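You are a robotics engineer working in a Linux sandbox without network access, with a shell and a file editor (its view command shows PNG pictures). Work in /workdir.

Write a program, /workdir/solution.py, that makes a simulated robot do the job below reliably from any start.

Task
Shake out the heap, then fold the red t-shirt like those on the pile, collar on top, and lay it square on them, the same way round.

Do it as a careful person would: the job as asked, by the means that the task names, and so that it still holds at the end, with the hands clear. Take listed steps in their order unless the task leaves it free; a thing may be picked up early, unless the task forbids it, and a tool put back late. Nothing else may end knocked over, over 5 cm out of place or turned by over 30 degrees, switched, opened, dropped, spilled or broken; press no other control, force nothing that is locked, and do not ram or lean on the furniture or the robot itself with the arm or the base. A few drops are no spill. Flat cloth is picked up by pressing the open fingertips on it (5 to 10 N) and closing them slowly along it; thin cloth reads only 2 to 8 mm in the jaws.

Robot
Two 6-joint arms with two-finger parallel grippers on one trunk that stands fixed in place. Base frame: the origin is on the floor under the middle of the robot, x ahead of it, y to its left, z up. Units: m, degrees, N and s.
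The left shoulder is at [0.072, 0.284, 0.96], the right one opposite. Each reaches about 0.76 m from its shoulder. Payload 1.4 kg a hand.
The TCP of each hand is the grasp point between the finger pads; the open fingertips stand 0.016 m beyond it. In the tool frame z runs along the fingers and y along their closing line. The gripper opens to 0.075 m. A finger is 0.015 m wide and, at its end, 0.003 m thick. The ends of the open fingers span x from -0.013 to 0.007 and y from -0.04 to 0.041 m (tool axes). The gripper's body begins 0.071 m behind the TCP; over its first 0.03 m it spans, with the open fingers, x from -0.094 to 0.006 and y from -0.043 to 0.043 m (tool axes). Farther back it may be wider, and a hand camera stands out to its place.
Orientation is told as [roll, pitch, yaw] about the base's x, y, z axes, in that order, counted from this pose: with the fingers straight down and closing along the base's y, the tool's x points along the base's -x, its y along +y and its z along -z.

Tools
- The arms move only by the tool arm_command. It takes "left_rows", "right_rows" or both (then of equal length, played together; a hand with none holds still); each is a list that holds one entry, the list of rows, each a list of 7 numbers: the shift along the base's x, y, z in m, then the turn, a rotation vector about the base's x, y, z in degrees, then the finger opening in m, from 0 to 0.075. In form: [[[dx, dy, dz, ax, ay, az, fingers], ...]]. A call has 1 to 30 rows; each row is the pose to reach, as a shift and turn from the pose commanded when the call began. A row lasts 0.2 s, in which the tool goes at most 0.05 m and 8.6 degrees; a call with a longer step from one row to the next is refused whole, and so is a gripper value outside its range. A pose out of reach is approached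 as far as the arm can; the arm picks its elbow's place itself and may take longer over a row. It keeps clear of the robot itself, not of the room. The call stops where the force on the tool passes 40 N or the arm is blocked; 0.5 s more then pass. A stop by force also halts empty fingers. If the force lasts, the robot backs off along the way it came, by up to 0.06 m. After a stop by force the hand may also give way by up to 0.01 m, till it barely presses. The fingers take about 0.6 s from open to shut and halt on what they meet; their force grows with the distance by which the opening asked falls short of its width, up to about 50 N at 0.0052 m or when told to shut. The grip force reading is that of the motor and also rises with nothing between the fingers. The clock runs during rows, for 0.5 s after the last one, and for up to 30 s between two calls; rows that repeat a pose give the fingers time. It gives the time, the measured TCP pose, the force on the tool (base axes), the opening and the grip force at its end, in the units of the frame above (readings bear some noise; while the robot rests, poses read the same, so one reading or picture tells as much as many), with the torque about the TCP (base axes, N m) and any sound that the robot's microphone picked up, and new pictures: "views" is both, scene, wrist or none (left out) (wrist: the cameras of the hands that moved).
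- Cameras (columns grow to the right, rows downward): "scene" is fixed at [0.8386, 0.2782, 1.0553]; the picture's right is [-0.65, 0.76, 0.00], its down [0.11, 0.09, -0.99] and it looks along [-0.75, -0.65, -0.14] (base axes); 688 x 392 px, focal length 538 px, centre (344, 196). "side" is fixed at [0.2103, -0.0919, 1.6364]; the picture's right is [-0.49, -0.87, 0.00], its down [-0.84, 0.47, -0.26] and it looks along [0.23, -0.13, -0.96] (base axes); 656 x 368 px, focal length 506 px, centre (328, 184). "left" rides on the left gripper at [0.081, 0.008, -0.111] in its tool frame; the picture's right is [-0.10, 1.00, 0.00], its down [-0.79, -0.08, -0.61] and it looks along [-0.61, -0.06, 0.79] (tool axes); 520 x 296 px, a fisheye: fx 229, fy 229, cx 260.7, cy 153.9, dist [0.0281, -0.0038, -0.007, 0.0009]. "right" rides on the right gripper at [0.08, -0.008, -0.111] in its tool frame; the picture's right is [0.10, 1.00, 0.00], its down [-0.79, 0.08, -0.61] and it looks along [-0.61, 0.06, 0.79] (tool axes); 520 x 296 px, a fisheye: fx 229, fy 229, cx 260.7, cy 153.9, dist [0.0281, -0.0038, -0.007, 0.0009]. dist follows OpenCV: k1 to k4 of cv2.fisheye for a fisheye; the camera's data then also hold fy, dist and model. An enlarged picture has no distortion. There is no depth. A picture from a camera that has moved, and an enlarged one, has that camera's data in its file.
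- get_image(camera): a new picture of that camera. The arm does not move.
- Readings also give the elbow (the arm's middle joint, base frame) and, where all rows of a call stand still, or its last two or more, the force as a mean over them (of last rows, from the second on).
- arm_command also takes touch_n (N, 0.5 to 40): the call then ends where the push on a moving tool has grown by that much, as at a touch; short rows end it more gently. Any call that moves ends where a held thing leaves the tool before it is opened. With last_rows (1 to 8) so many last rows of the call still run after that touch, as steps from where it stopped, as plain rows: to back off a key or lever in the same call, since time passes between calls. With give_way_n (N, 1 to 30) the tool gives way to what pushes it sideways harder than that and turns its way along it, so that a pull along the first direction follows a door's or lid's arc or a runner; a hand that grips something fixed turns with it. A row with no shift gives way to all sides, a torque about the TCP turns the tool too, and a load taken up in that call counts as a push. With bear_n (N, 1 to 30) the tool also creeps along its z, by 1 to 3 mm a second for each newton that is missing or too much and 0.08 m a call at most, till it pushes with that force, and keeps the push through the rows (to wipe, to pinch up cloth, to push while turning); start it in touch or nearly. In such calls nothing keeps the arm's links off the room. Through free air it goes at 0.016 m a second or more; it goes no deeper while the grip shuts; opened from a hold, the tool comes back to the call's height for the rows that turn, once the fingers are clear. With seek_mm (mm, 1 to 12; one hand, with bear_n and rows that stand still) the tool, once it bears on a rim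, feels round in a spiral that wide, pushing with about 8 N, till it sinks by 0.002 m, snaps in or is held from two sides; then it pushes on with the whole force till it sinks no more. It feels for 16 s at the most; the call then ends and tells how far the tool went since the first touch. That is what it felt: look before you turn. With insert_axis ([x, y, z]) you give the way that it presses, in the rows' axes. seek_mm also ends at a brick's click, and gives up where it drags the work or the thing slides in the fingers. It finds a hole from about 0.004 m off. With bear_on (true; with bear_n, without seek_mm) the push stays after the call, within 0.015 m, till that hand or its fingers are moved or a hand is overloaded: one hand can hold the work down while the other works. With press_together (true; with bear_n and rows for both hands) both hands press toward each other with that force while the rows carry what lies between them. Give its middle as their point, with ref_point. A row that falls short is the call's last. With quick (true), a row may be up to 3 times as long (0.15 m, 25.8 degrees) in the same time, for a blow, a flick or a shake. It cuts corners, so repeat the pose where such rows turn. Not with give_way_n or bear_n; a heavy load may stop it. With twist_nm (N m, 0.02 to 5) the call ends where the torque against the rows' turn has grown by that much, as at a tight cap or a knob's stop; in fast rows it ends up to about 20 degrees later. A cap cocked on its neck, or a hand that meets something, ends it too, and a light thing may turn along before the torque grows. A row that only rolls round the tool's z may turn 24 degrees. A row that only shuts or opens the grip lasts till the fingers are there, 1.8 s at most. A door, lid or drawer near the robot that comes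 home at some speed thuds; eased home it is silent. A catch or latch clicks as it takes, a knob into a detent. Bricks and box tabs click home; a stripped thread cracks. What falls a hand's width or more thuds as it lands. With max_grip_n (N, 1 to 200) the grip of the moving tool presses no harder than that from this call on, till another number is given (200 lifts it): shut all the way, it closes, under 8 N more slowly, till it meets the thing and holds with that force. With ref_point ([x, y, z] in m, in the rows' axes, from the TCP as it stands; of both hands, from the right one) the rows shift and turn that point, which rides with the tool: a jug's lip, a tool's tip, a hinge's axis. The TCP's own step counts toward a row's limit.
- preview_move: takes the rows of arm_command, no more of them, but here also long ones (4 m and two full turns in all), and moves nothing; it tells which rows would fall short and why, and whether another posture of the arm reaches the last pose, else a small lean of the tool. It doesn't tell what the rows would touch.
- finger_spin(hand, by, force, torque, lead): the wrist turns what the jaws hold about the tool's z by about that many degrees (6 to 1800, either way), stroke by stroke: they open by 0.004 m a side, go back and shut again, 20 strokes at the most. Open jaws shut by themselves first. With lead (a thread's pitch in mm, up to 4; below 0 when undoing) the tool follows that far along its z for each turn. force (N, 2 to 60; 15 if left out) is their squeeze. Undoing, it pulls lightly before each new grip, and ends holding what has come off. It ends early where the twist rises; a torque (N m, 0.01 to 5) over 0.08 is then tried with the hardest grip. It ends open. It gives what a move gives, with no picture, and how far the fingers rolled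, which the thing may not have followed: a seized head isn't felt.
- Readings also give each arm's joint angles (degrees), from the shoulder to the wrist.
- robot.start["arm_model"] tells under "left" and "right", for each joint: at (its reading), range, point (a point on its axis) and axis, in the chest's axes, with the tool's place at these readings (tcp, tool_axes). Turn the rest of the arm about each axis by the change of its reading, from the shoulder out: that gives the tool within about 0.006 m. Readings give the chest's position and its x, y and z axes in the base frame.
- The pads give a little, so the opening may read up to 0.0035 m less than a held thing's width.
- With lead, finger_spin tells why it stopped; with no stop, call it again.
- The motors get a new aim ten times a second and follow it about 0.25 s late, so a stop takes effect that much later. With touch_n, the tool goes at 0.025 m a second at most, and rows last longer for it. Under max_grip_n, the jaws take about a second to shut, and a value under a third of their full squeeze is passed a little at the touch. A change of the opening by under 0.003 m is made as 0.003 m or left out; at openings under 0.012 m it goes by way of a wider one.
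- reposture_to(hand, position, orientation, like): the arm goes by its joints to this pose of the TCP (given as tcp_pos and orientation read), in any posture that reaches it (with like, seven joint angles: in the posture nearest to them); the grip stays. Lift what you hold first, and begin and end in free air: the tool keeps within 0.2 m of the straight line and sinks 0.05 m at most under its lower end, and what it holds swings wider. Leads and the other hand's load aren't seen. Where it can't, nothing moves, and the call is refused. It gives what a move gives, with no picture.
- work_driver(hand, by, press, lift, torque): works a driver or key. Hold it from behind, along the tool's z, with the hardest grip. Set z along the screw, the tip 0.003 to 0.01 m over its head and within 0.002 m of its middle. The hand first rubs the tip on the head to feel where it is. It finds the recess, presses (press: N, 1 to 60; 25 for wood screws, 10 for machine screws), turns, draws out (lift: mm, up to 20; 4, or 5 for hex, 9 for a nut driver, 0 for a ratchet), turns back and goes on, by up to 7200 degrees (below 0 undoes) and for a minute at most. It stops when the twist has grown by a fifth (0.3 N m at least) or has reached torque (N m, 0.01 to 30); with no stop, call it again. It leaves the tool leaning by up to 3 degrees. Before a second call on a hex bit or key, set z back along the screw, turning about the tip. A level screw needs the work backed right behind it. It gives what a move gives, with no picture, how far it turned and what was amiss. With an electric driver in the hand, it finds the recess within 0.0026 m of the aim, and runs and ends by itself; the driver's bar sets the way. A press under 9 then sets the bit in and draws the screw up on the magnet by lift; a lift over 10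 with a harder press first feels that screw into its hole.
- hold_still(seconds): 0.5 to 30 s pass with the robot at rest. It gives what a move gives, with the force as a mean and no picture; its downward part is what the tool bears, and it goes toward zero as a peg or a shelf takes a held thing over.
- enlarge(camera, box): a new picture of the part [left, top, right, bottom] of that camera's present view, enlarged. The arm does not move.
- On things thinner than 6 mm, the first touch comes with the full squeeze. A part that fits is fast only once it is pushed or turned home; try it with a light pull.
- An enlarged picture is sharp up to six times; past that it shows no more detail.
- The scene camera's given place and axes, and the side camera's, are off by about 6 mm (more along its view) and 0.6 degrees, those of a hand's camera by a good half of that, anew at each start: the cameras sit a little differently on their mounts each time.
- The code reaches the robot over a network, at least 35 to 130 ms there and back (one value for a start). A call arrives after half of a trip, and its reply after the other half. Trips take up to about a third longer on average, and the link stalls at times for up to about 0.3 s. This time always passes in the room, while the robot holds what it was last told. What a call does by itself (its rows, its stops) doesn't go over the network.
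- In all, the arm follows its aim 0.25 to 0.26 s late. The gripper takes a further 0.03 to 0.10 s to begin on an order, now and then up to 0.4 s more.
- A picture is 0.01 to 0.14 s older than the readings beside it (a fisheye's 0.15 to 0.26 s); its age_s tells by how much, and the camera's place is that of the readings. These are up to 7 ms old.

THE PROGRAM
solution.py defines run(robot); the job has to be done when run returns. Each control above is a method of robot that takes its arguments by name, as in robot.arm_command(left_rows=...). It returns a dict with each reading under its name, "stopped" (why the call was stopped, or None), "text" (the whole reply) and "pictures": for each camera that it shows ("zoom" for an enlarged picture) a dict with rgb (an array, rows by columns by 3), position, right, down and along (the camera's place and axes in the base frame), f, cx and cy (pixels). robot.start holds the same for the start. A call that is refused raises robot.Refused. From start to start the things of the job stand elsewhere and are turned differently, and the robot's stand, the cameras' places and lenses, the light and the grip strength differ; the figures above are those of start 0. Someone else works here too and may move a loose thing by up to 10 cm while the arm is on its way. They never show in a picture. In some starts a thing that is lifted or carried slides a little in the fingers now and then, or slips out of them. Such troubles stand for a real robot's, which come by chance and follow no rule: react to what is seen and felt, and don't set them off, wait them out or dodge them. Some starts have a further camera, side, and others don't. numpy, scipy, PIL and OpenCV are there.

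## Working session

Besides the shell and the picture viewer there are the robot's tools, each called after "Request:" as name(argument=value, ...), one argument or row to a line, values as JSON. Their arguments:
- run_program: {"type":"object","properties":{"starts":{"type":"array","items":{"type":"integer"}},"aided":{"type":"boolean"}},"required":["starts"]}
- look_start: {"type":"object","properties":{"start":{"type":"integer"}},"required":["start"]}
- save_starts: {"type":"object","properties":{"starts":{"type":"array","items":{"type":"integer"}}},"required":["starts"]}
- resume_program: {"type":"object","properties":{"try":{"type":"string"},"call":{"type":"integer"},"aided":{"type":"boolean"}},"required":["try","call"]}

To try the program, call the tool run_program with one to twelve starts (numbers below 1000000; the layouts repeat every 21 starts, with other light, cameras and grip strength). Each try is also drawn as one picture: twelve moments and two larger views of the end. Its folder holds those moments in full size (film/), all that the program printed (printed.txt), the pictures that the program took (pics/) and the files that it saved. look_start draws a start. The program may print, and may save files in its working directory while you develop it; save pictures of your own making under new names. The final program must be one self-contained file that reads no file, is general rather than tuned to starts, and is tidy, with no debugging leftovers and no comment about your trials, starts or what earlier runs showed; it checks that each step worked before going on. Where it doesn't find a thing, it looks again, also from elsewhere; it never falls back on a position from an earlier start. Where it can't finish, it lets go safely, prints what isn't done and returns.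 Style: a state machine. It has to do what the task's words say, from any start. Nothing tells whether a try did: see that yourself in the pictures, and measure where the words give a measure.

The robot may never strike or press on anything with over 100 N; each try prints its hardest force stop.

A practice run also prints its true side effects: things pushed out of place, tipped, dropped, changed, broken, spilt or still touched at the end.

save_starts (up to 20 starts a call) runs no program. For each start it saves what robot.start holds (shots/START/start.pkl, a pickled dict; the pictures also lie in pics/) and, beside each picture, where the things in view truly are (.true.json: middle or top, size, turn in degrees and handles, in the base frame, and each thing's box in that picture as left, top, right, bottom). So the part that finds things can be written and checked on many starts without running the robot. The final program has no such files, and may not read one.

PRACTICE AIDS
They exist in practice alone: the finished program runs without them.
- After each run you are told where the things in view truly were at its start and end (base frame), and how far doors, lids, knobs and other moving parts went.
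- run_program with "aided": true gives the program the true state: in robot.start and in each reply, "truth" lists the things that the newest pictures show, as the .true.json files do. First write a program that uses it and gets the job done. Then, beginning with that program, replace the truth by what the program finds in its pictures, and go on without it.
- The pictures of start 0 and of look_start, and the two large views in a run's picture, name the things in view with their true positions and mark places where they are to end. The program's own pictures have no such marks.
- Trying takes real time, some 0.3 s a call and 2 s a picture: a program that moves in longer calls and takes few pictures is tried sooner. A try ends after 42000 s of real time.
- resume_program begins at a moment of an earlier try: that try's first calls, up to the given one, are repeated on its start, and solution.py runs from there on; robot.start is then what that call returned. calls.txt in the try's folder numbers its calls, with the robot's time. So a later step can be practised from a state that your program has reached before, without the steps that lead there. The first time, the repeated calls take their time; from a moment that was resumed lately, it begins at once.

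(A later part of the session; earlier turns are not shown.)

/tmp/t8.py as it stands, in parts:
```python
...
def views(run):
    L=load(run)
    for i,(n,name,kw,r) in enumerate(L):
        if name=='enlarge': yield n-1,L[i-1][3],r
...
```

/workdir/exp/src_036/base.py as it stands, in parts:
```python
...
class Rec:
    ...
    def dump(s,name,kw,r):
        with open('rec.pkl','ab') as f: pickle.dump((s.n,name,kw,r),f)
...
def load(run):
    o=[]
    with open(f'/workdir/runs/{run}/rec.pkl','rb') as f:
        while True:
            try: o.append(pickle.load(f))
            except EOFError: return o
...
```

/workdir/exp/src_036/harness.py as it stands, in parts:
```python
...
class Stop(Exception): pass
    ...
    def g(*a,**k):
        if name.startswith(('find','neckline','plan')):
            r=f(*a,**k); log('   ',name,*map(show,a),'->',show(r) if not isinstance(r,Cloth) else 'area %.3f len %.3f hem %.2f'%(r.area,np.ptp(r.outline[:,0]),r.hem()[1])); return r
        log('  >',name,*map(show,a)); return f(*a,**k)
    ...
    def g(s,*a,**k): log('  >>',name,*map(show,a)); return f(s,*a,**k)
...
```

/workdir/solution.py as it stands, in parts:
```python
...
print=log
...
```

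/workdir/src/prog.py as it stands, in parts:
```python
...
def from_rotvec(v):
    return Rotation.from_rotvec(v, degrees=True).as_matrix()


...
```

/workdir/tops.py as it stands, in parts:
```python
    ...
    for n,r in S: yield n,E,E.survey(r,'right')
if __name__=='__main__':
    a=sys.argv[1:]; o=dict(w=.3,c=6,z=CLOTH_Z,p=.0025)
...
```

View /workdir/view/b.jpg

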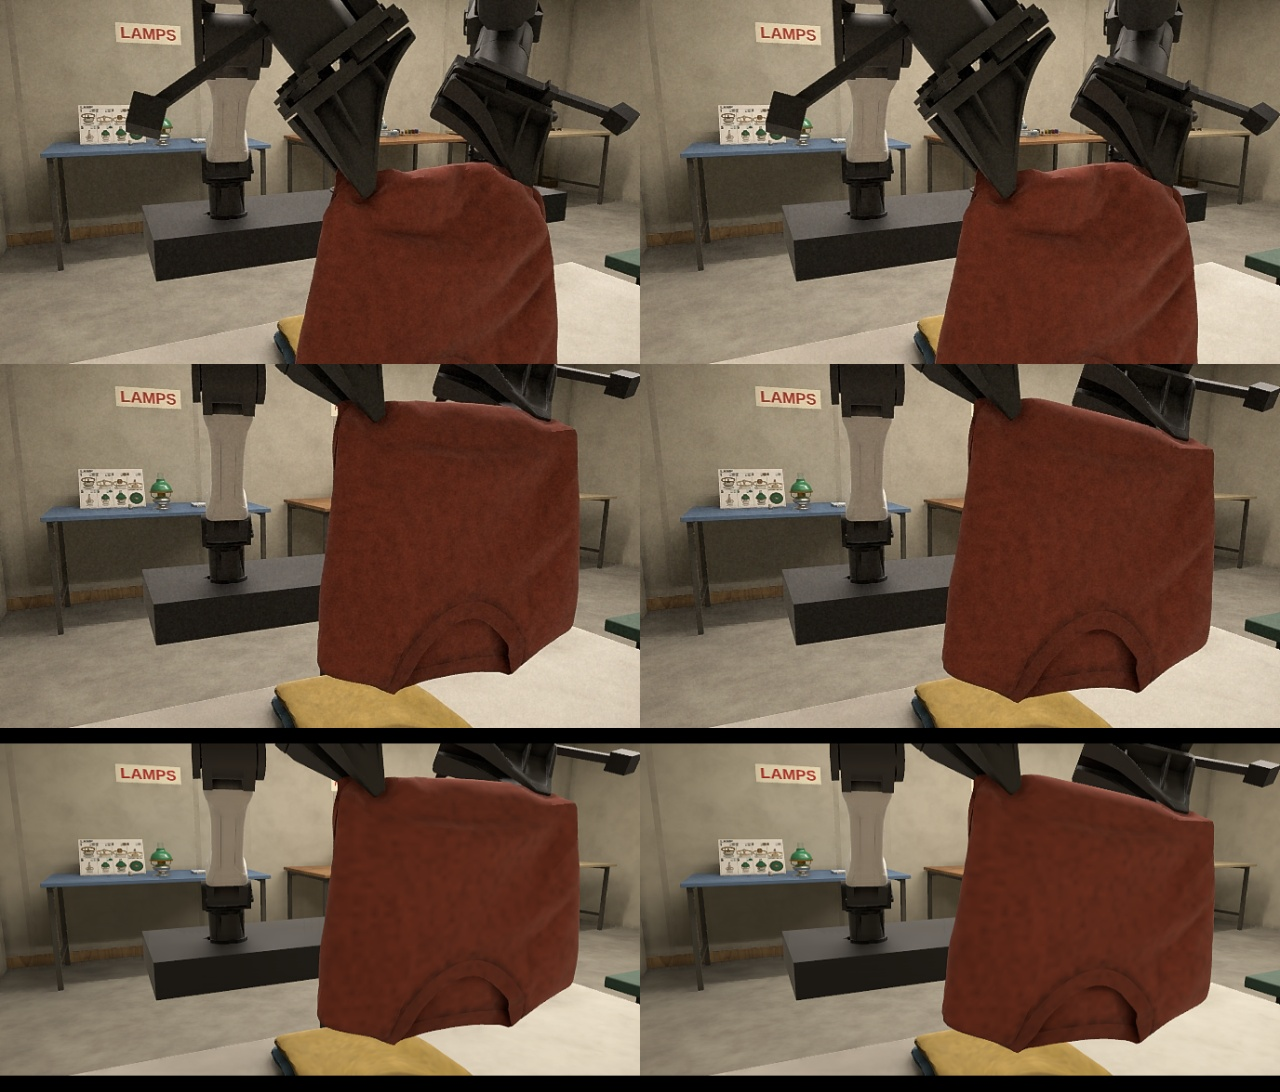

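```bash
mkdir -p /workdir/loc && cd /workdir/loc && cat > cl.py <<'E'
"""A small single-sheet cloth model of the shirt, for screening motions."""
import numpy as np, mujoco, time, cv2
from scipy.spatial.transform import Rotation as Rot
H=0.015
def sheet(sleeve=0.06):
    vs=np.arange(-16,17)*0.0147; us=np.arange(0,30)*0.0149; P={}; pts=[]
    def top(v): return 0.432-0.3*max(abs(v)-0.055,0)-(0.012*(1-(v/.055)**2) if abs(v)<.055 else 0)
    for j,v in enumerate(vs):
        for i,u in enumerate(us):
            if abs(v)>0.163+sleeve or (abs(v)>0.163 and i<18): continue
            uu=u if i<=17 else us[17]+(u-us[17])*(top(v)-us[17])/(us[-1]-us[17])
            P[i,j]=len(pts); pts.append((uu,v))
    tri=[]
    for (i,j),a in P.items():
        if (i+1,j) in P and (i,j+1) in P and (i+1,j+1) in P:
            b,c,d=P[i+1,j],P[i+1,j+1],P[i,j+1]
            tri+= [(a,b,c),(a,c,d)] if (i+j)%2 else [(a,b,d),(b,c,d)]
    return np.array(pts),np.array(tri)
class Sim:
    def __init__(s,c=0.02,sleeve=0.06,rad=0.002,mu=0.6,dt=0.002,pile=(0.435,-0.22),damp=3.,it=25):
        s.uv,s.tri=sheet(sleeve); n=len(s.uv); rho=0.5; area=n*0.0147*0.0145; t=0.002
        B=c**3*rho*9.81; E=B*12/t**3
        pts=' '.join('%.5f %.5f 0.01'%tuple(p) for p in s.uv); el=' '.join(map(str,s.tri.ravel()))
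        xml=f'''<mujoco><option timestep="{dt}" solver="CG" iterations="{it}" tolerance="1e-6" integrator="Euler" jacobian="sparse" cone="pyramidal"/><size memory="200M"/>
<worldbody><geom type="plane" size="2 2 .1" friction="0.5"/><geom type="box" pos="{pile[0]} {pile[1]} 0.021" size="0.107 0.088 0.021" friction="0.7"/>
<flexcomp name="s" type="direct" dim="2" point="{pts}" element="{el}" radius="{rad}" mass="{rho*area}">
<edge equality="true" solref="0.006 1"/><contact selfcollide="auto" internal="false" condim="3" friction="{mu}" solref="0.006 1"/>
<elasticity young="{E}" poisson="0" thickness="{t}" elastic2d="bend"/></flexcomp></worldbody></mujoco>'''
        s.m=mujoco.MjModel.from_xml_string(xml); s.d=mujoco.MjData(s.m); s.rest=np.c_[s.uv,np.full(n,.01)]
        s.m.dof_damping[:]=damp*rho*area/n; s.m0=s.m.body_mass.copy(); s.held={}; s.pile=pile; s.frames=[]
    @property
    def x(s): return s.rest+s.d.qpos.reshape(-1,3)
    def set(s,x): s.d.qpos[:]=(x-s.rest).ravel(); s.d.qvel[:]=0
    def grab(s,name,p,r=0.016,idx=None):
        x=s.x; idx=np.where(np.linalg.norm((x-p)[:,:2],axis=1)<r)[0] if idx is None else idx
        s.held[name]=[idx,x[idx]-p,np.array(p,float),np.eye(3)]
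        for k in range(3): s.m.dof_armature[3*idx+k]=0.05
    def drop(s):
        s.held={}; s.m.dof_armature[:]=0
    def move(s,T,goals=None):
        """goals: name -> (p, R relative to the grab)"""
        n=int(T/s.m.opt.timestep); g=goals or {}; st={k:(h[2].copy(),h[3].copy()) for k,h in s.held.items()}
        q=s.d.qpos.reshape(-1,3); v=s.d.qvel.reshape(-1,3)
        rv={k:Rot.from_matrix(g[k][1]@st[k][1].T).as_rotvec() for k in g}
        for i in range(n):
            for k,h in s.held.items():
                if k in g: a=(i+1)/n; h[2]=st[k][0]+(np.array(g[k][0])-st[k][0])*a; h[3]=Rot.from_rotvec(rv[k]*a).as_matrix()@st[k][1]
                v[h[0]]=(h[2]+h[1]@h[3].T-s.rest[h[0]]-q[h[0]])/s.m.opt.timestep*0.5
            mujoco.mj_step(s.m,s.d)
    def snap(s,label): s.frames.append((label,s.x.copy()))
def bend(a,z,at,r):
    """fold coordinate a beyond `at` back over, round an axis r above z=0"""
    t=np.clip((a-at)/(np.pi*r),0,1)*np.pi; rr=r-z
    return np.where(a<at,a,at+rr*np.sin(t)-np.maximum(a-at-np.pi*r,0)),np.where(a<at,z,r-rr*np.cos(t))
def strip(s,fl=0.083):
    u,v=s.uv.T.copy(); z=np.zeros_like(u)
    v1,z1=bend(v,z,fl-.007,.007); v2,z2=bend(-v,z,fl-.011,.011)
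    vv=np.where(v>0,v1,-v2); zz=np.where(v>0,z1,z2)
    return u,vv,zz
def draw(x,uv,tri,view,size=260,span=.32):
    c=(x.max(0)+x.min(0))/2; A={'top':[[0,-1,0],[-1,0,0],[0,0,1]],'front':[[0,1,0],[0,0,-1],[1,0,0]],'side':[[1,0,0],[0,0,-1],[0,-1,0]],'under':[[0,-1,0],[-1,0,0],[0,0,-1]]}[view]
    y=(x-c)@np.array(A,float).T; im=np.full((size,size,3),235,np.uint8); p=(y[:,:2]/span+.5)*size
    N=np.cross(y[tri[:,1]]-y[tri[:,0]],y[tri[:,2]]-y[tri[:,0]]); N/=np.linalg.norm(N,axis=1)[:,None]+1e-12; N*=np.sign(N[:,2:]+1e-9)
    L=.35+.65*np.clip(N@[.3,-.4,.87],0,1); cu=uv[tri].mean(1)
    for k in np.argsort(y[tri,2].mean(1)):
        col=(60,70,220) if cu[k,0]>.215 else (60,170,230)
        if abs(cu[k,1])>.085: col=(200,90,160) if cu[k,0]>.215 else (90,190,90)
        cv2.fillConvexPoly(im,(p[tri[k]]*16).astype(np.int32),tuple(int(q*L[k]) for q in col),cv2.LINE_AA,4)
    return im
def sheet_of(s,out,views=('top','front','side')):
    rows=[np.vstack([cv2.putText(draw(x,s.uv,s.tri,v),l if v==views[0] else v,(2,11),0,.4,(0,0,0),1) for v in views]) for l,x in s.frames]
    cv2.imwrite(out,np.hstack(rows))
E
cat > t1.py <<'E'
from cl import *
import sys
s=Sim(c=float(sys.argv[1])); u,v,z=strip(s); print(len(u))
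a,z=bend(.43-u,z,.2,.027)
s.set(np.c_[.38+a,v+.02,z+.003]); t=time.time(); s.move(.1); print(time.time()-t,s.d.ncon,s.d.nefc); s.snap('0.1'); s.move(.4); print(time.time()-t,s.d.ncon); s.snap('.5')
sheet_of(s,'../view/a.jpg')
E
OMP_NUM_THREADS=1 timeout 300 python3 t1.py 0.02
```

```text
786
0.3640763759613037 100 2637
4.460925102233887 100
```

```bash
cd /workdir/loc && python3 - <<'E'
s=open('cl.py').read()
a=s.index('class Sim:'); b=s.index('def bend(')
new='''class Sim:
    def __init__(s,c=0.02,sleeve=0.06,th=0.005,mu=0.6,dt=0.0008,pile=(0.435,-0.22),damp=3.,mut=0.5):
        s.uv,s.tri=sheet(sleeve); n=s.n=len(s.uv); s.dt,s.th,s.mu,s.damp,s.pile,s.mut=dt,th,mu,damp,pile,mut
        E={}
        for t in s.tri:
            for k in range(3): E.setdefault(tuple(sorted((t[k],t[(k+1)%3]))),[]).append(t[(k+2)%3])
        e=np.array(list(E)); s.L=np.linalg.norm(s.uv[e[:,0]]-s.uv[e[:,1]],axis=1); m=len(e)
        s.D=sp.csr_matrix((np.tile([1.,-1],m),(np.repeat(np.arange(m),2),e.ravel())),(m,n)); s.DT=s.D.T.tocsr()
        diag=(abs(s.uv[e[:,0]]-s.uv[e[:,1]])>.008).all(1); s.k=np.where(diag,.2e5,3e5)
        A=0.0147*0.0145; rows=[];cols=[];vals=[]; r=0
        def cot(a,b): return a@b/abs(a[0]*b[1]-a[1]*b[0])
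        for (i,j),o in E.items():
            if len(o)==2:
                x0,x1,x2,x3=s.uv[[i,j,*o]]; c1,c2,c3,c4=cot(x1-x0,x2-x0),cot(x1-x0,x3-x0),cot(x0-x1,x2-x1),cot(x0-x1,x3-x1)
                rows+=[r]*4; cols+=[i,j,*o]; vals+=[c3+c4,c1+c2,-c1-c3,-c2-c4]; r+=1
        K=sp.csr_matrix((vals,(rows,cols)),(r,n)); Q=(K.T@K).tocsr(); w=s.uv[:,0]**2/2
        s.Q=Q*(c**3*9.81*n/(w@Q@w))
        s.held={}; s.frames=[]; s.count=0; s.cuv=s.uv[s.tri].mean(1)
    def set(s,x): s.x=x.copy(); s.v=np.zeros_like(x); s.count=0; s.known=(np.zeros(0,int),np.zeros(0))
    def grab(s,name,p,r=0.016,idx=None):
        idx=np.where(np.linalg.norm((s.x-p)[:,:2],axis=1)<r)[0] if idx is None else idx
        s.held[name]=[idx,s.x[idx]-p,np.array(p,float),np.eye(3)]
    def drop(s): s.held={}
    def pairs(s):
        x=s.x; T=x[s.tri]; P=cKDTree(x).sparse_distance_matrix(cKDTree(T.mean(1)),.0155,output_type='ndarray'); i,t=P['i'],P['j']
        k=((s.uv[i]-s.cuv[t])**2).sum(1)>.024**2; i,t=i[k],t[k]
        e1,e2=T[:,1]-T[:,0],T[:,2]-T[:,0]; N=np.cross(e1,e2); a=np.linalg.norm(N,axis=1)[:,None]+1e-12; N/=a; g1,g2=np.cross(e2,N)/a,np.cross(N,e1)/a
        d=x[i]-T[t,0]; b1,b2,h=(d*g1[t]).sum(1),(d*g2[t]).sum(1),(d*N[t]).sum(1); b0=1-b1-b2
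        k=(np.minimum(np.minimum(b0,b1),b2)>-.12)&(abs(h)<s.th+.004); i,t,h=i[k],t[k],h[k]; B=np.clip(np.c_[b0,b1,b2][k],0,1); B/=B.sum(1)[:,None]
        sg=np.sign(h); key=i*10000+t; ok,os=s.known
        if len(ok):
            j=np.minimum(np.searchsorted(ok,key),len(ok)-1); sg=np.where((ok[j]==key)&(abs(h)<.003),os[j],sg)
        o=np.argsort(key); s.known=key[o],sg[o]; m=len(i)
        s.N=N[t]*sg[:,None]; s.C=sp.csr_matrix((np.c_[np.ones(m),-B].ravel(),np.c_[i,s.tri[t]].ravel(),np.arange(m+1)*4),(m,s.n)); s.CT=s.C.T.tocsr()
        near=(abs(h)<s.th+.001)*1.; s.w=1/np.maximum(abs(s.C)@(abs(s.CT)@near),2)
    def step(s):
        dt=s.dt
        if s.count%10==0: s.pairs()
        s.count+=1; x,v=s.x,s.v; y=x+v*dt*.4
        d=s.D@y; l=np.sqrt(np.einsum('ij,ij->i',d,d)); f=s.DT@(d*(s.k*(s.L/l-1))[:,None])-s.Q@y; f[:,2]-=9.81
        v+=dt*(f-s.damp*v)
        r=s.C@v; vn=np.einsum('ij,ij->i',r,s.N); gap=np.einsum('ij,ij->i',s.C@x,s.N)-s.th
        J=np.clip(-vn*(gap<0)*.8-gap*400,0,.5)*(gap<0)*s.w; t=r-vn[:,None]*s.N; tl=np.sqrt(np.einsum('ij,ij->i',t,t))+1e-9
        v+=s.CT@(J[:,None]*s.N-t*np.minimum(s.mu*J/tl,s.w)[:,None])
        q=abs(x-[*s.pile,0])-[.101,.082,.036]; o=np.maximum(q,0); ol=np.linalg.norm(o,axis=1)+1e-9; db=ol-.006-s.th/2; dp=x[:,2]-s.th/2; box=db<dp
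        k=np.where(np.minimum(db,dp)<.001)[0]; nn=np.where(box[k,None],o[k]*np.sign(x[k]-[*s.pile,0])/ol[k,None],[0,0,1.]); g=np.minimum(db,dp)[k]
        vn=(v[k]*nn).sum(1); J=np.maximum(-vn-np.where(g>0,g/dt,g*100),0); t=v[k]-vn[:,None]*nn; tl=np.linalg.norm(t,axis=1)+1e-9
        v[k]+=J[:,None]*nn-t*np.minimum(np.where(box[k],.7,s.mut)*J/tl,1)[:,None]
        for h in s.held.values(): v[h[0]]=(h[2]+h[1]@h[3].T-x[h[0]])/dt*.5
        x+=dt*v
    def move(s,T,goals=None):
        """goals: name -> (p, R relative to the grab)"""
        n=int(T/s.dt); g=goals or {}; st={k:(h[2].copy(),h[3].copy()) for k,h in s.held.items()}; a=np.arange(1,n+1)[:,None]/n
        Rs={k:Rot.from_rotvec(Rot.from_matrix(g[k][1]@st[k][1].T).as_rotvec()*a).as_matrix()@st[k][1] for k in g}; ps={k:st[k][0]+(np.array(g[k][0])-st[k][0])*a for k in g}
        for i in range(n):
            for k in g: s.held[k][2:]=ps[k][i],Rs[k][i]
            s.step()
    def snap(s,label): s.frames.append((label,s.x.copy()))
'''
s=s[:a]+new+s[b:]
s=s.replace('import numpy as np, mujoco, time, cv2','import numpy as np, time, cv2, scipy.sparse as sp\nfrom scipy.spatial import cKDTree')
open('cl.py','w').write(s)
E
cat > t1.py <<'E'
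from cl import *
import sys
s=Sim(c=float(sys.argv[1])); u,v,z=strip(s); print(len(u))
a,z=bend(.43-u,z,.18,.027)
s.set(np.c_[.38+a,v+.02,z+.003]); t=time.time(); s.move(.1); print(time.time()-t,len(s.N)); s.snap('0.1'); s.move(.9); print(time.time()-t,len(s.N),abs(s.v).max(),np.ptp(s.x,axis=0)); s.snap('1')
sheet_of(s,'../view/a.jpg')
E
OMP_NUM_THREADS=1 timeout 300 python3 t1.py 0.02
```

```text
786
0.08150196075439453 1972
1.0181126594543457 2745 0.11516979415477294 [0.22522822 0.17610343 0.02807164]
```

View /workdir/view/a.jpg

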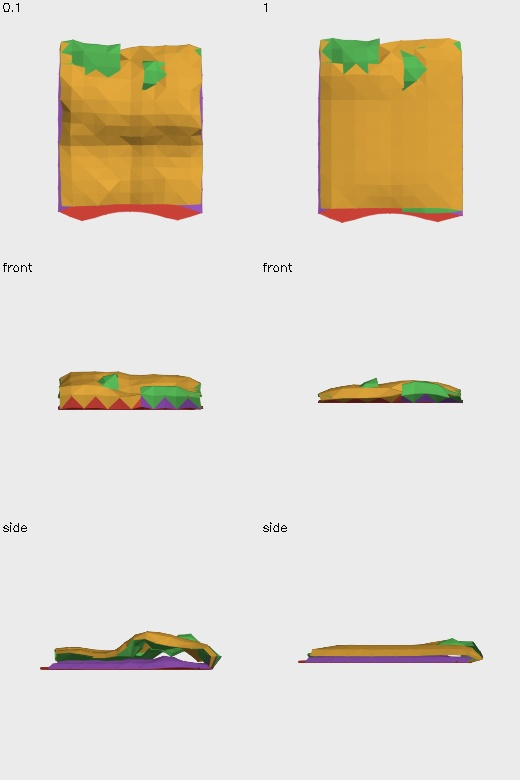

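```bash
cd /workdir/loc && cat > mv.py <<'E'
from cl import *
import pickle,os
def ry(a): return Rot.from_euler('y',a,degrees=True).as_matrix()
def rz(a): return Rot.from_euler('z',a,degrees=True).as_matrix()
def rx(a): return Rot.from_euler('x',a,degrees=True).as_matrix()
S={'l':1,'r':-1}
def both(s,T,x,y,z,half,tilt=0,toe=0): s.move(T,{k:([x,y+g*half,z],rz(g*toe)@ry(-tilt)) for k,g in S.items()})
def path(s,pts,y,half,speed=.2,toe=0):
    for x,z,t in pts:
        p=s.held['l'][2]; both(s,max(np.linalg.norm(p-[x,y+half,z])/speed,.1),x,y,z,half,t,toe)
def squeeze(s,k=.55):
    for h in s.held.values(): h[1][:,2]=(h[1][:,2]-h[1][:,2].mean())*k
def take(s,x,y,half,r=.017,idx=None):
    for k,g in S.items():
        p=np.array([x,y+g*half,0]); i=np.where(np.linalg.norm((s.x-p)[:,:2],axis=1)<r)[0]; p[2]=s.x[i,2].mean(); s.grab(k,p,idx=i)
def made_strip(fl=.083,x0=.225,**kw):
    s=Sim(**kw); u,v,z=strip(s,fl); s.set(np.c_[x0+u,v,z+.003]); s.move(.6); return s
def carry(s,x0,x1,half,top=.17,turn=-170):
    take(s,x0,0,half); L=x1-x0
    path(s,[(x0+L*a,z*top/.175+.012,turn*a) for a,z in((.08,.09),(.25,.15),(.5,.175),(.78,.13),(.93,.07))]+[(x1,.035,turn)],0,half); s.move(.2); s.drop(); s.move(.5)
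def parcel(fl=.083,end=.385,**kw):
    f='p_%s.pkl'%'_'.join(map(str,(fl,end,*kw.items()))).replace(' ','')
    if not os.path.exists(f):
        s=made_strip(fl,**kw); carry(s,.235,.225+end,fl-.018); pickle.dump(s.x,open(f,'wb'))
    s=Sim(**kw); s.set(pickle.load(open(f,'rb'))); return s
def place(s,x,y,turn=0):
    p=s.x-[*(s.x.max(0)+s.x.min(0))[:2]/2,0]; s.set(p@rz(turn).T+[x,y,0])
def report(s,name):
    x,uv=s.x,s.uv; c=[np.argmin(np.linalg.norm(uv-p,axis=1)) for p in((0,.162),(0,-.162),(.43,0))]; n=x[c[2]]
    print(name,'size %.3f %.3f %.3f'%tuple(np.ptp(x,axis=0)),'hem corners',np.round(x[c[:2]]-n,3).tolist(),'box',np.round([*x.min(0)[:2],*x.max(0)[:2]],3).tolist(),flush=True)
def flip_lay(s,toe=0,snap=True,speed=.2):
    X=s.x[:,0].max(); m=s.x[s.x[:,0]>X-.04,1]; y=(m.max()+m.min())/2; half=max(np.ptp(m)/2-.02,.06); take(s,X-.014,y,half); L=np.ptp(s.x[:,0])
    path(s,[(X-.04,.13,-60),(X-.1,.23,-85),(X-.08,.28,-90)],y,half,speed); px,py=s.pile; cx=px+L/2
    path(s,[(cx+.02,.042+L+.025,-90)],py,half,speed,toe); s.move(.2); s.snap('hang'); report(s,'hang')
    path(s,[(cx+.015,.042+L-.02,-90)],py,half,.1,toe); s.move(.3)
    path(s,[(cx+.015-(L-.0)*np.sin(np.radians(a))**1.35,.042+.016+(L-.036)*abs(np.cos(np.radians(a)))**1.35,-90+2*a-90*a/90-180*a/90+0) for a in(20,40,60,78,90)],py,half,.15)
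    s.move(.3); s.drop(); s.move(.5); s.snap('laid'); report(s,'laid')
E
cat > t2.py <<'E'
from mv import *
import sys
c=float(sys.argv[1]); s=parcel(c=c); place(s,.48,.02,180); s.snap('parcel'); report(s,'parcel')
X=s.x[:,0].max(); m=s.x[s.x[:,0]>X-.04,1]; y=(m.max()+m.min())/2; half=max(np.ptp(m)/2-.02,.06); take(s,X-.014,y,half); L=np.ptp(s.x[:,0])
path(s,[(X-.04,.13,40),(X-.1,.23,80),(X-.08,.28,90)],y,half); px,py=s.pile; cx=px+L/2
path(s,[(cx+.02,.042+L+.025,90)],py,half); s.move(.2); s.snap('hang'); report(s,'hang')
path(s,[(cx+.015,.042+L-.02,90)],py,half,.1); s.move(.3)
path(s,[(cx+.015-L*np.sin(np.radians(a))**1.35,.058+(L-.036)*abs(np.cos(np.radians(a)))**1.35,90+a*.7) for a in(20,40,60,78,90)],py,half,.15)
s.move(.3); s.drop(); s.move(.5); s.snap('laid'); report(s,'laid')
sheet_of(s,'c%s.jpg'%c,('top','front','side','under'))
E
export OMP_NUM_THREADS=1; time (python3 t2.py 0.02 > a.txt & python3 t2.py 0.03 > b.txt; wait); cat a.txt b.txt; python3 -c "
import cv2,numpy as np; cv2.imwrite('../view/a.jpg',np.hstack([cv2.imread('c0.02.jpg'),cv2.imread('c0.03.jpg')]))"
```

```text
parcel size 0.238 0.191 0.023 hem corners [[0.026, -0.045, 0.014], [0.024, 0.016, 0.014]] box [0.361, -0.075, 0.599, 0.115]
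hang size 0.106 0.226 0.248 hem corners [[-0.041, -0.078, 0.027], [-0.044, 0.052, 0.021]] box [0.519, -0.348, 0.625, -0.121]
laid size 0.263 0.253 0.065 hem corners [[-0.086, -0.146, -0.04], [-0.043, 0.054, 0.002]] box [0.3, -0.353, 0.563, -0.101]
parcel size 0.236 0.177 0.034 hem corners [[0.02, -0.028, 0.014], [0.022, 0.026, 0.014]] box [0.362, -0.068, 0.598, 0.108]
hang size 0.133 0.209 0.248 hem corners [[-0.07, -0.047, 0.009], [-0.073, 0.049, 0.015]] box [0.505, -0.342, 0.638, -0.133]
laid size 0.265 0.228 0.060 hem corners [[-0.045, -0.027, 0.002], [-0.045, 0.062, 0.002]] box [0.3, -0.339, 0.565, -0.111]
real	0m8.507s
user	0m15.789s
sys	0m0.302s
```

View /workdir/view/a.jpg

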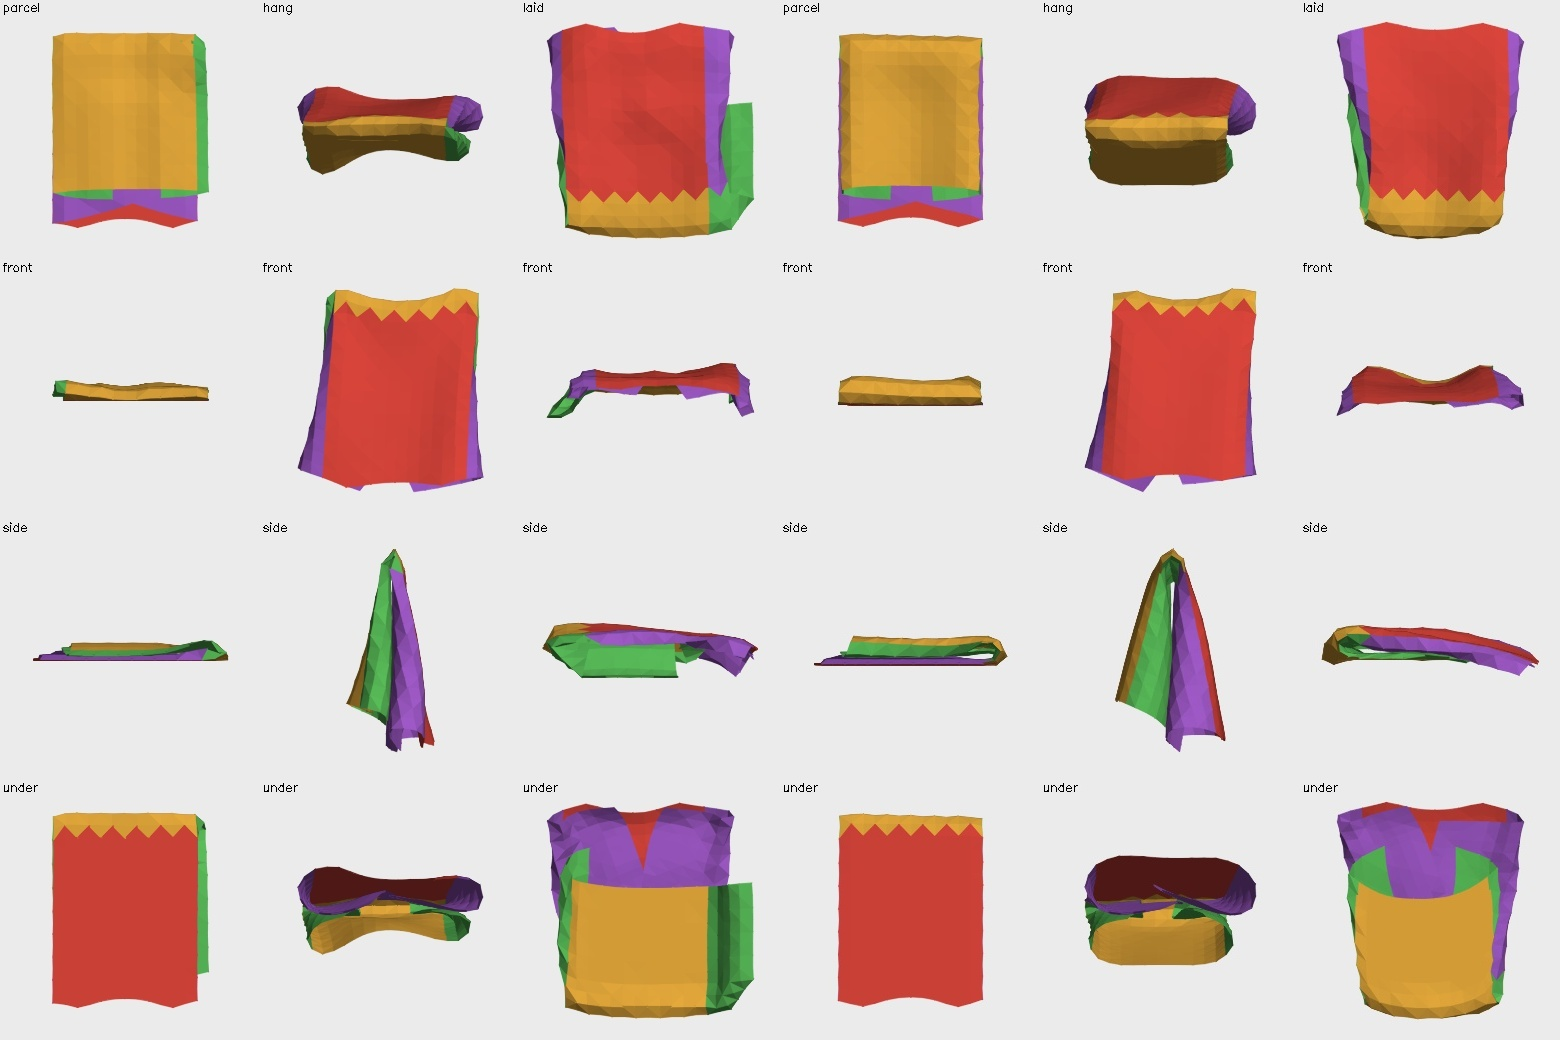

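```bash
cd /workdir/loc && cat > t3.py <<'E'
from mv import *
import sys
from multiprocessing import Pool
def flip(s,toe=0,speed=.2,inset=.014,half_in=.02,rot=63,shrink=0,lay=.15,wait=.3):
    X=s.x[:,0].max(); m=s.x[s.x[:,0]>X-.04,1]; y=(m.max()+m.min())/2; half=max(np.ptp(m)/2-half_in,.055); take(s,X-inset,y,half); L=np.ptp(s.x[:,0])-inset+.014; half-=shrink
    path(s,[(X-.04,.13,40),(X-.1,.23,80),(X-.08,.28,90)],y,half,speed,toe); px,py=s.pile; cx=px+.105
    path(s,[(cx+.0,.042+L+.025,90)],py,half,speed,toe); s.move(wait); s.snap('hang')
    path(s,[(cx-.005,.042+L-.02,90)],py,half,speed/2,toe); s.move(wait)
    path(s,[(cx-.005-(L-.02)*np.sin(np.radians(a))**1.35,.058+(L-.036)*abs(np.cos(np.radians(a)))**1.35,90+a*rot/90) for a in(20,40,60,78,90)],py,half,lay,toe)
    s.move(.3); s.drop(); s.move(.5)
def rollover(s,h=.07,speed=.15,rot=150):
    X=s.x[:,0].max(); m=s.x[s.x[:,0]>X-.04,1]; y=(m.max()+m.min())/2; half=max(np.ptp(m)/2-.02,.06); take(s,X-.014,y,half); L=np.ptp(s.x[:,0])
    path(s,[(X-.03,h*.8,50),(X-.1,h+.01,110),(X-.2,h+.01,130),(X-L*1.6,h,140),(X-2*L+.01,.03,rot)],y,half,speed); s.move(.2); s.drop(); s.move(.5)
def a2(s,back=.07,lay=.15):
    X=s.x[:,0].max(); m=s.x[abs(s.x[:,0]-X+back)<.02,1]; y=(m.max()+m.min())/2; half=np.ptp(m)/2-.012; take(s,X-back,y,half); L=np.ptp(s.x[:,0])-back; px,py=s.pile; nx=px-.108
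    path(s,[(X-back-.03,.1,20),(X-back-L*.6,.042+L+.03,40),(nx+.01,.042+L+.03,40)],y,half); path(s,[(nx+.01,.042+L+.02,40)],py,half); s.move(.3); s.snap('hang')
    path(s,[(nx+.01,.042+L-.01,40)],py,half,.1)
    path(s,[(nx+.01+(L-.01)*np.sin(np.radians(a))**1.35,.06+(L-.028)*abs(np.cos(np.radians(a)))**1.35,40-a/3) for a in(20,40,60,78,90)],py,half,lay); s.move(.3); s.drop(); s.move(.5)
def thirds(fl=.083,**kw):
    s=made_strip(fl,**kw); carry(s,.235,.225+.2,fl-.018,top=.09); x0=s.x[:,0].min()+.014; carry(s,x0,x0+.19,fl-.018,top=.1); return s
def run(spec):
    name,code=spec; g=dict(globals()); exec(code,g); s=g['s']; s.snap(name); report(s,name)
    return np.vstack([cv2.putText(draw(x,s.uv,s.tri,v,200,.3),name if k==0 else l+' '+v,(2,11),0,.4,(0,0,0),1) for k,((l,x),v) in enumerate([(s.frames[-1],'top'),(s.frames[-1],'under'),(s.frames[-1],'side'),(s.frames[-2],'front'),(s.frames[-2],'side')])])
def go(specs):
    with Pool(2) as p: cv2.imwrite('../view/a.jpg',np.hstack(p.map(run,specs,1)))
P='s=parcel(c=.027%s); place(s,.48,.02,180); '
if __name__=='__main__':
    parcel(c=.027)
    go([('base',P%''+'flip(s)'),('narrow',P%',fl=.07'+'flip(s)'),('toe+',P%''+'flip(s,toe=35)'),('toe-',P%''+'flip(s,toe=-35)'),('quick',P%''+'flip(s,speed=.7,lay=.6,wait=.02)'),
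    ('thirds','s=thirds(c=.027); place(s,.48,.02,180); flip(s)'),('roll',P%''+'s.snap("p"); rollover(s)'),('roll+a2',P%''+'rollover(s); place(s,.45,.02); a2(s)')])
E
export OMP_NUM_THREADS=1; time python3 t3.py
```

```text
base size 0.253 0.231 0.071 hem corners [[-0.039, -0.038, -0.002], [-0.037, 0.04, -0.002]] box [0.281, -0.332, 0.534, -0.101]
narrow size 0.251 0.181 0.078 hem corners [[-0.019, 0.007, -0.008], [-0.013, 0.073, -0.008]] box [0.274, -0.313, 0.525, -0.132]
toe+ size 0.246 0.234 0.069 hem corners [[-0.03, -0.062, -0.005], [-0.04, 0.054, -0.005]] box [0.279, -0.336, 0.525, -0.102]
quick size 0.275 0.268 0.066 hem corners [[-0.043, -0.017, -0.004], [-0.074, 0.119, -0.022]] box [0.279, -0.348, 0.554, -0.08]
toe- size 0.267 0.226 0.065 hem corners [[-0.053, -0.041, -0.002], [-0.047, 0.046, -0.002]] box [0.278, -0.334, 0.545, -0.108]
roll size 0.236 0.188 0.027 hem corners [[-0.037, -0.003, -0.001], [-0.03, 0.026, -0.001]] box [0.119, -0.068, 0.355, 0.12]
thirds size 0.259 0.235 0.068 hem corners [[-0.021, -0.001, -0.005], [-0.151, 0.034, -0.001]] box [0.287, -0.339, 0.546, -0.104]
roll+a2 size 0.245 0.187 0.042 hem corners [[-0.031, -0.011, 0.009], [-0.031, 0.032, 0.009]] box [0.318, -0.314, 0.563, -0.127]
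real	0m26.122s
user	0m42.913s
sys	0m0.372s
```

View /workdir/view/a.jpg

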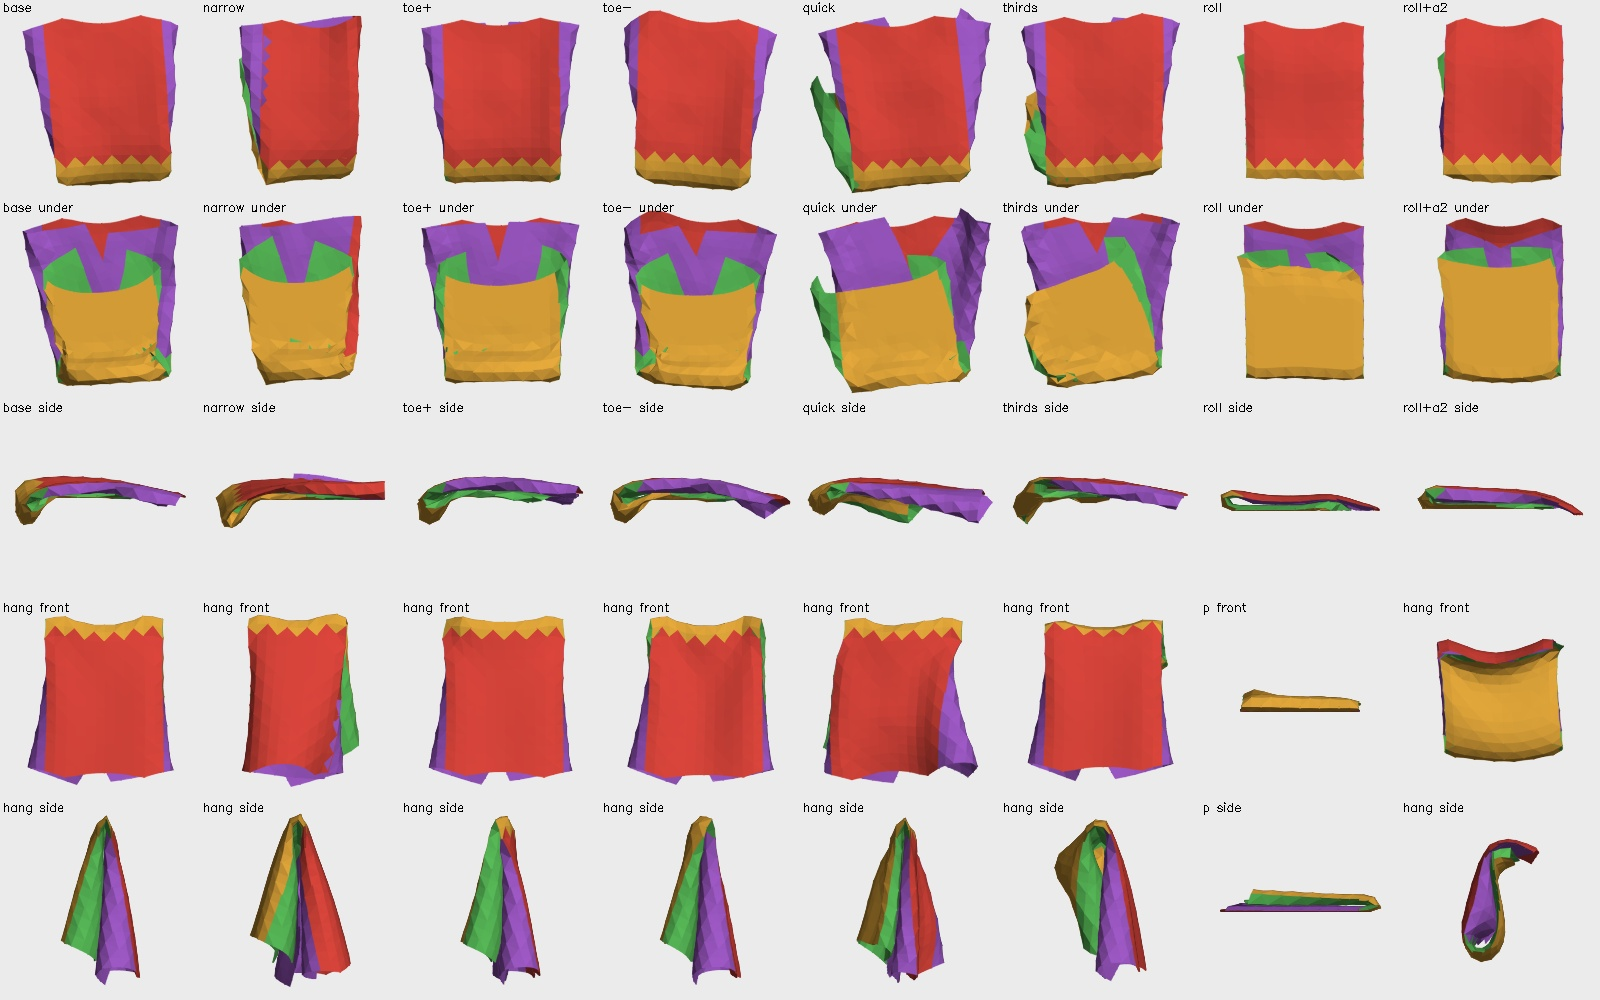

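```bash
cd /workdir/loc && cat > t4.py <<'E'
from t3 import *
def way(s,pts,half,speed=.15):
    for x,y,z,t,*yaw in pts:
        a=yaw[0] if yaw else 0; R=rz(a); g={k:(np.array([x,y,z])+R@[0,q*half,0],R@ry(-t)) for k,q in S.items()}
        s.move(max(max(np.linalg.norm(g[k][0]-s.held[k][2]) for k in g)/speed,.1),g)
def fold_take(s):
    X=s.x[:,0].max(); m=s.x[s.x[:,0]>X-.04,1]; y=(m.max()+m.min())/2; half=max(np.ptp(m)/2-.02,.06); take(s,X-.014,y,half); return X,y,half
def behind(s,z=.14,xh=.70,over=0,yaw=0,top=.11):
    X,y,half=fold_take(s); px,py=s.pile
    way(s,[(X+.01,y,.06,60),(xh,y-.02,z,60,yaw),(xh,py-over,z,60,yaw),(xh,py,z,60)],half); s.move(.1); s.snap('behind'); report(s,'behind')
    way(s,[(xh-.06,py,top,100),(px+.1,py,top,125),(px,py,top,135),(px-.085,py,.075,140),(px-.1,py,.06,145)],half); s.move(.2); s.drop(); s.move(.5)
def page(s,foot):
    X,y,half=fold_take(s); L=np.ptp(s.x[:,0])-.014-foot; x0=s.x[:,0].min()
    pts=[(x0+foot*np.sign(90-a)*abs(1-a/90)**.5*1.+(L+foot*abs(1-a/90)*0)*np.cos(np.radians(a)),y,.015+L*np.sin(np.radians(a)),40+a*.6) for a in(20,45,70,90)]
    way(s,pts,half); s.move(.3); s.snap('up')
    way(s,[(x0-L*.5,y,L*.85,120),(x0-L*.9,y,L*.5,135),(x0-L-foot,y,.03,145)],half); s.move(.2); s.drop(); s.move(.5)
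Q='s=parcel(c=.027,end=.41%s); s.pile=(.42,-.13); place(s,.5,.09,180); '
if __name__=='__main__':
    parcel(c=.027,end=.41)
    go([('b.14',Q%''+'behind(s)'),('b.17',Q%''+'behind(s,z=.17,xh=.67)'),('b.1',Q%''+'behind(s,z=.1,xh=.73)'),('b.14 over',Q%''+'behind(s,over=.05)'),('b.14 yaw',Q%''+'behind(s,yaw=30)'),('b.14 yaw-',Q%''+'behind(s,yaw=-30,over=.05)'),
        ('page0',Q%''+'s.pile=(1,1); page(s,0.01)'),('page.05',Q%''+'s.pile=(1,1); page(s,.05)')])
E
export OMP_NUM_THREADS=1; time python3 t4.py
```

```text
multiprocessing.pool.RemoteTraceback: 
"""
Traceback (most recent call last):
  File "/workdir/loc/t3.py", line 22, in run
    name,code=spec; g=dict(globals()); exec(code,g); s=g['s']; s.snap(name); report(s,name)
                                       ~~~~^^^^^^^^
  File "<string>", line 1, in <module>
NameError: name 'behind' is not defined. Did you mean: 'bend'?
"""

The above exception was the direct cause of the following exception:

Traceback (most recent call last):
  File "/workdir/loc/t4.py", line 20, in <module>
    go([('b.14',Q%''+'behind(s)'),('b.17',Q%''+'behind(s,z=.17,xh=.67)'),('b.1',Q%''+'behind(s,z=.1,xh=.73)'),('b.14 over',Q%''+'behind(s,over=.05)'),('b.14 yaw',Q%''+'behind(s,yaw=30)'),('b.14 yaw-',Q%''+'behind(s,yaw=-30,over=.05)'),
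    ~~^^^^^^^^^^^^^^^^^^^^^^^^^^^^^^^^^^^^^^^^^^^^^^^^^^^^^^^^^^^^^^^^^^^^^^^^^^^^^^^^^^^^^^^^^^^^^^^^^^^^^^^^^^^^^^^^^^^^^^^^^^^^^^^^^^^^^^^^^^^^^^^^^^^^^^^^^^^^^^^^^^^^^^^^^^^^^^^^^^^^^^^^^^^^^^^^^^^^^^^^^^^^^^^^^^^^^^^^^^^^^^^^^^^^^
  File "/workdir/loc/t3.py", line 25, in go
    with Pool(2) as p: cv2.imwrite('../view/a.jpg',np.hstack(p.map(run,specs,1)))
                                                             ~~~~~^^^^^^^^^^^^^
NameError: name 'behind' is not defined

real	0m3.468s
user	0m3.497s
sys	0m0.088s
```

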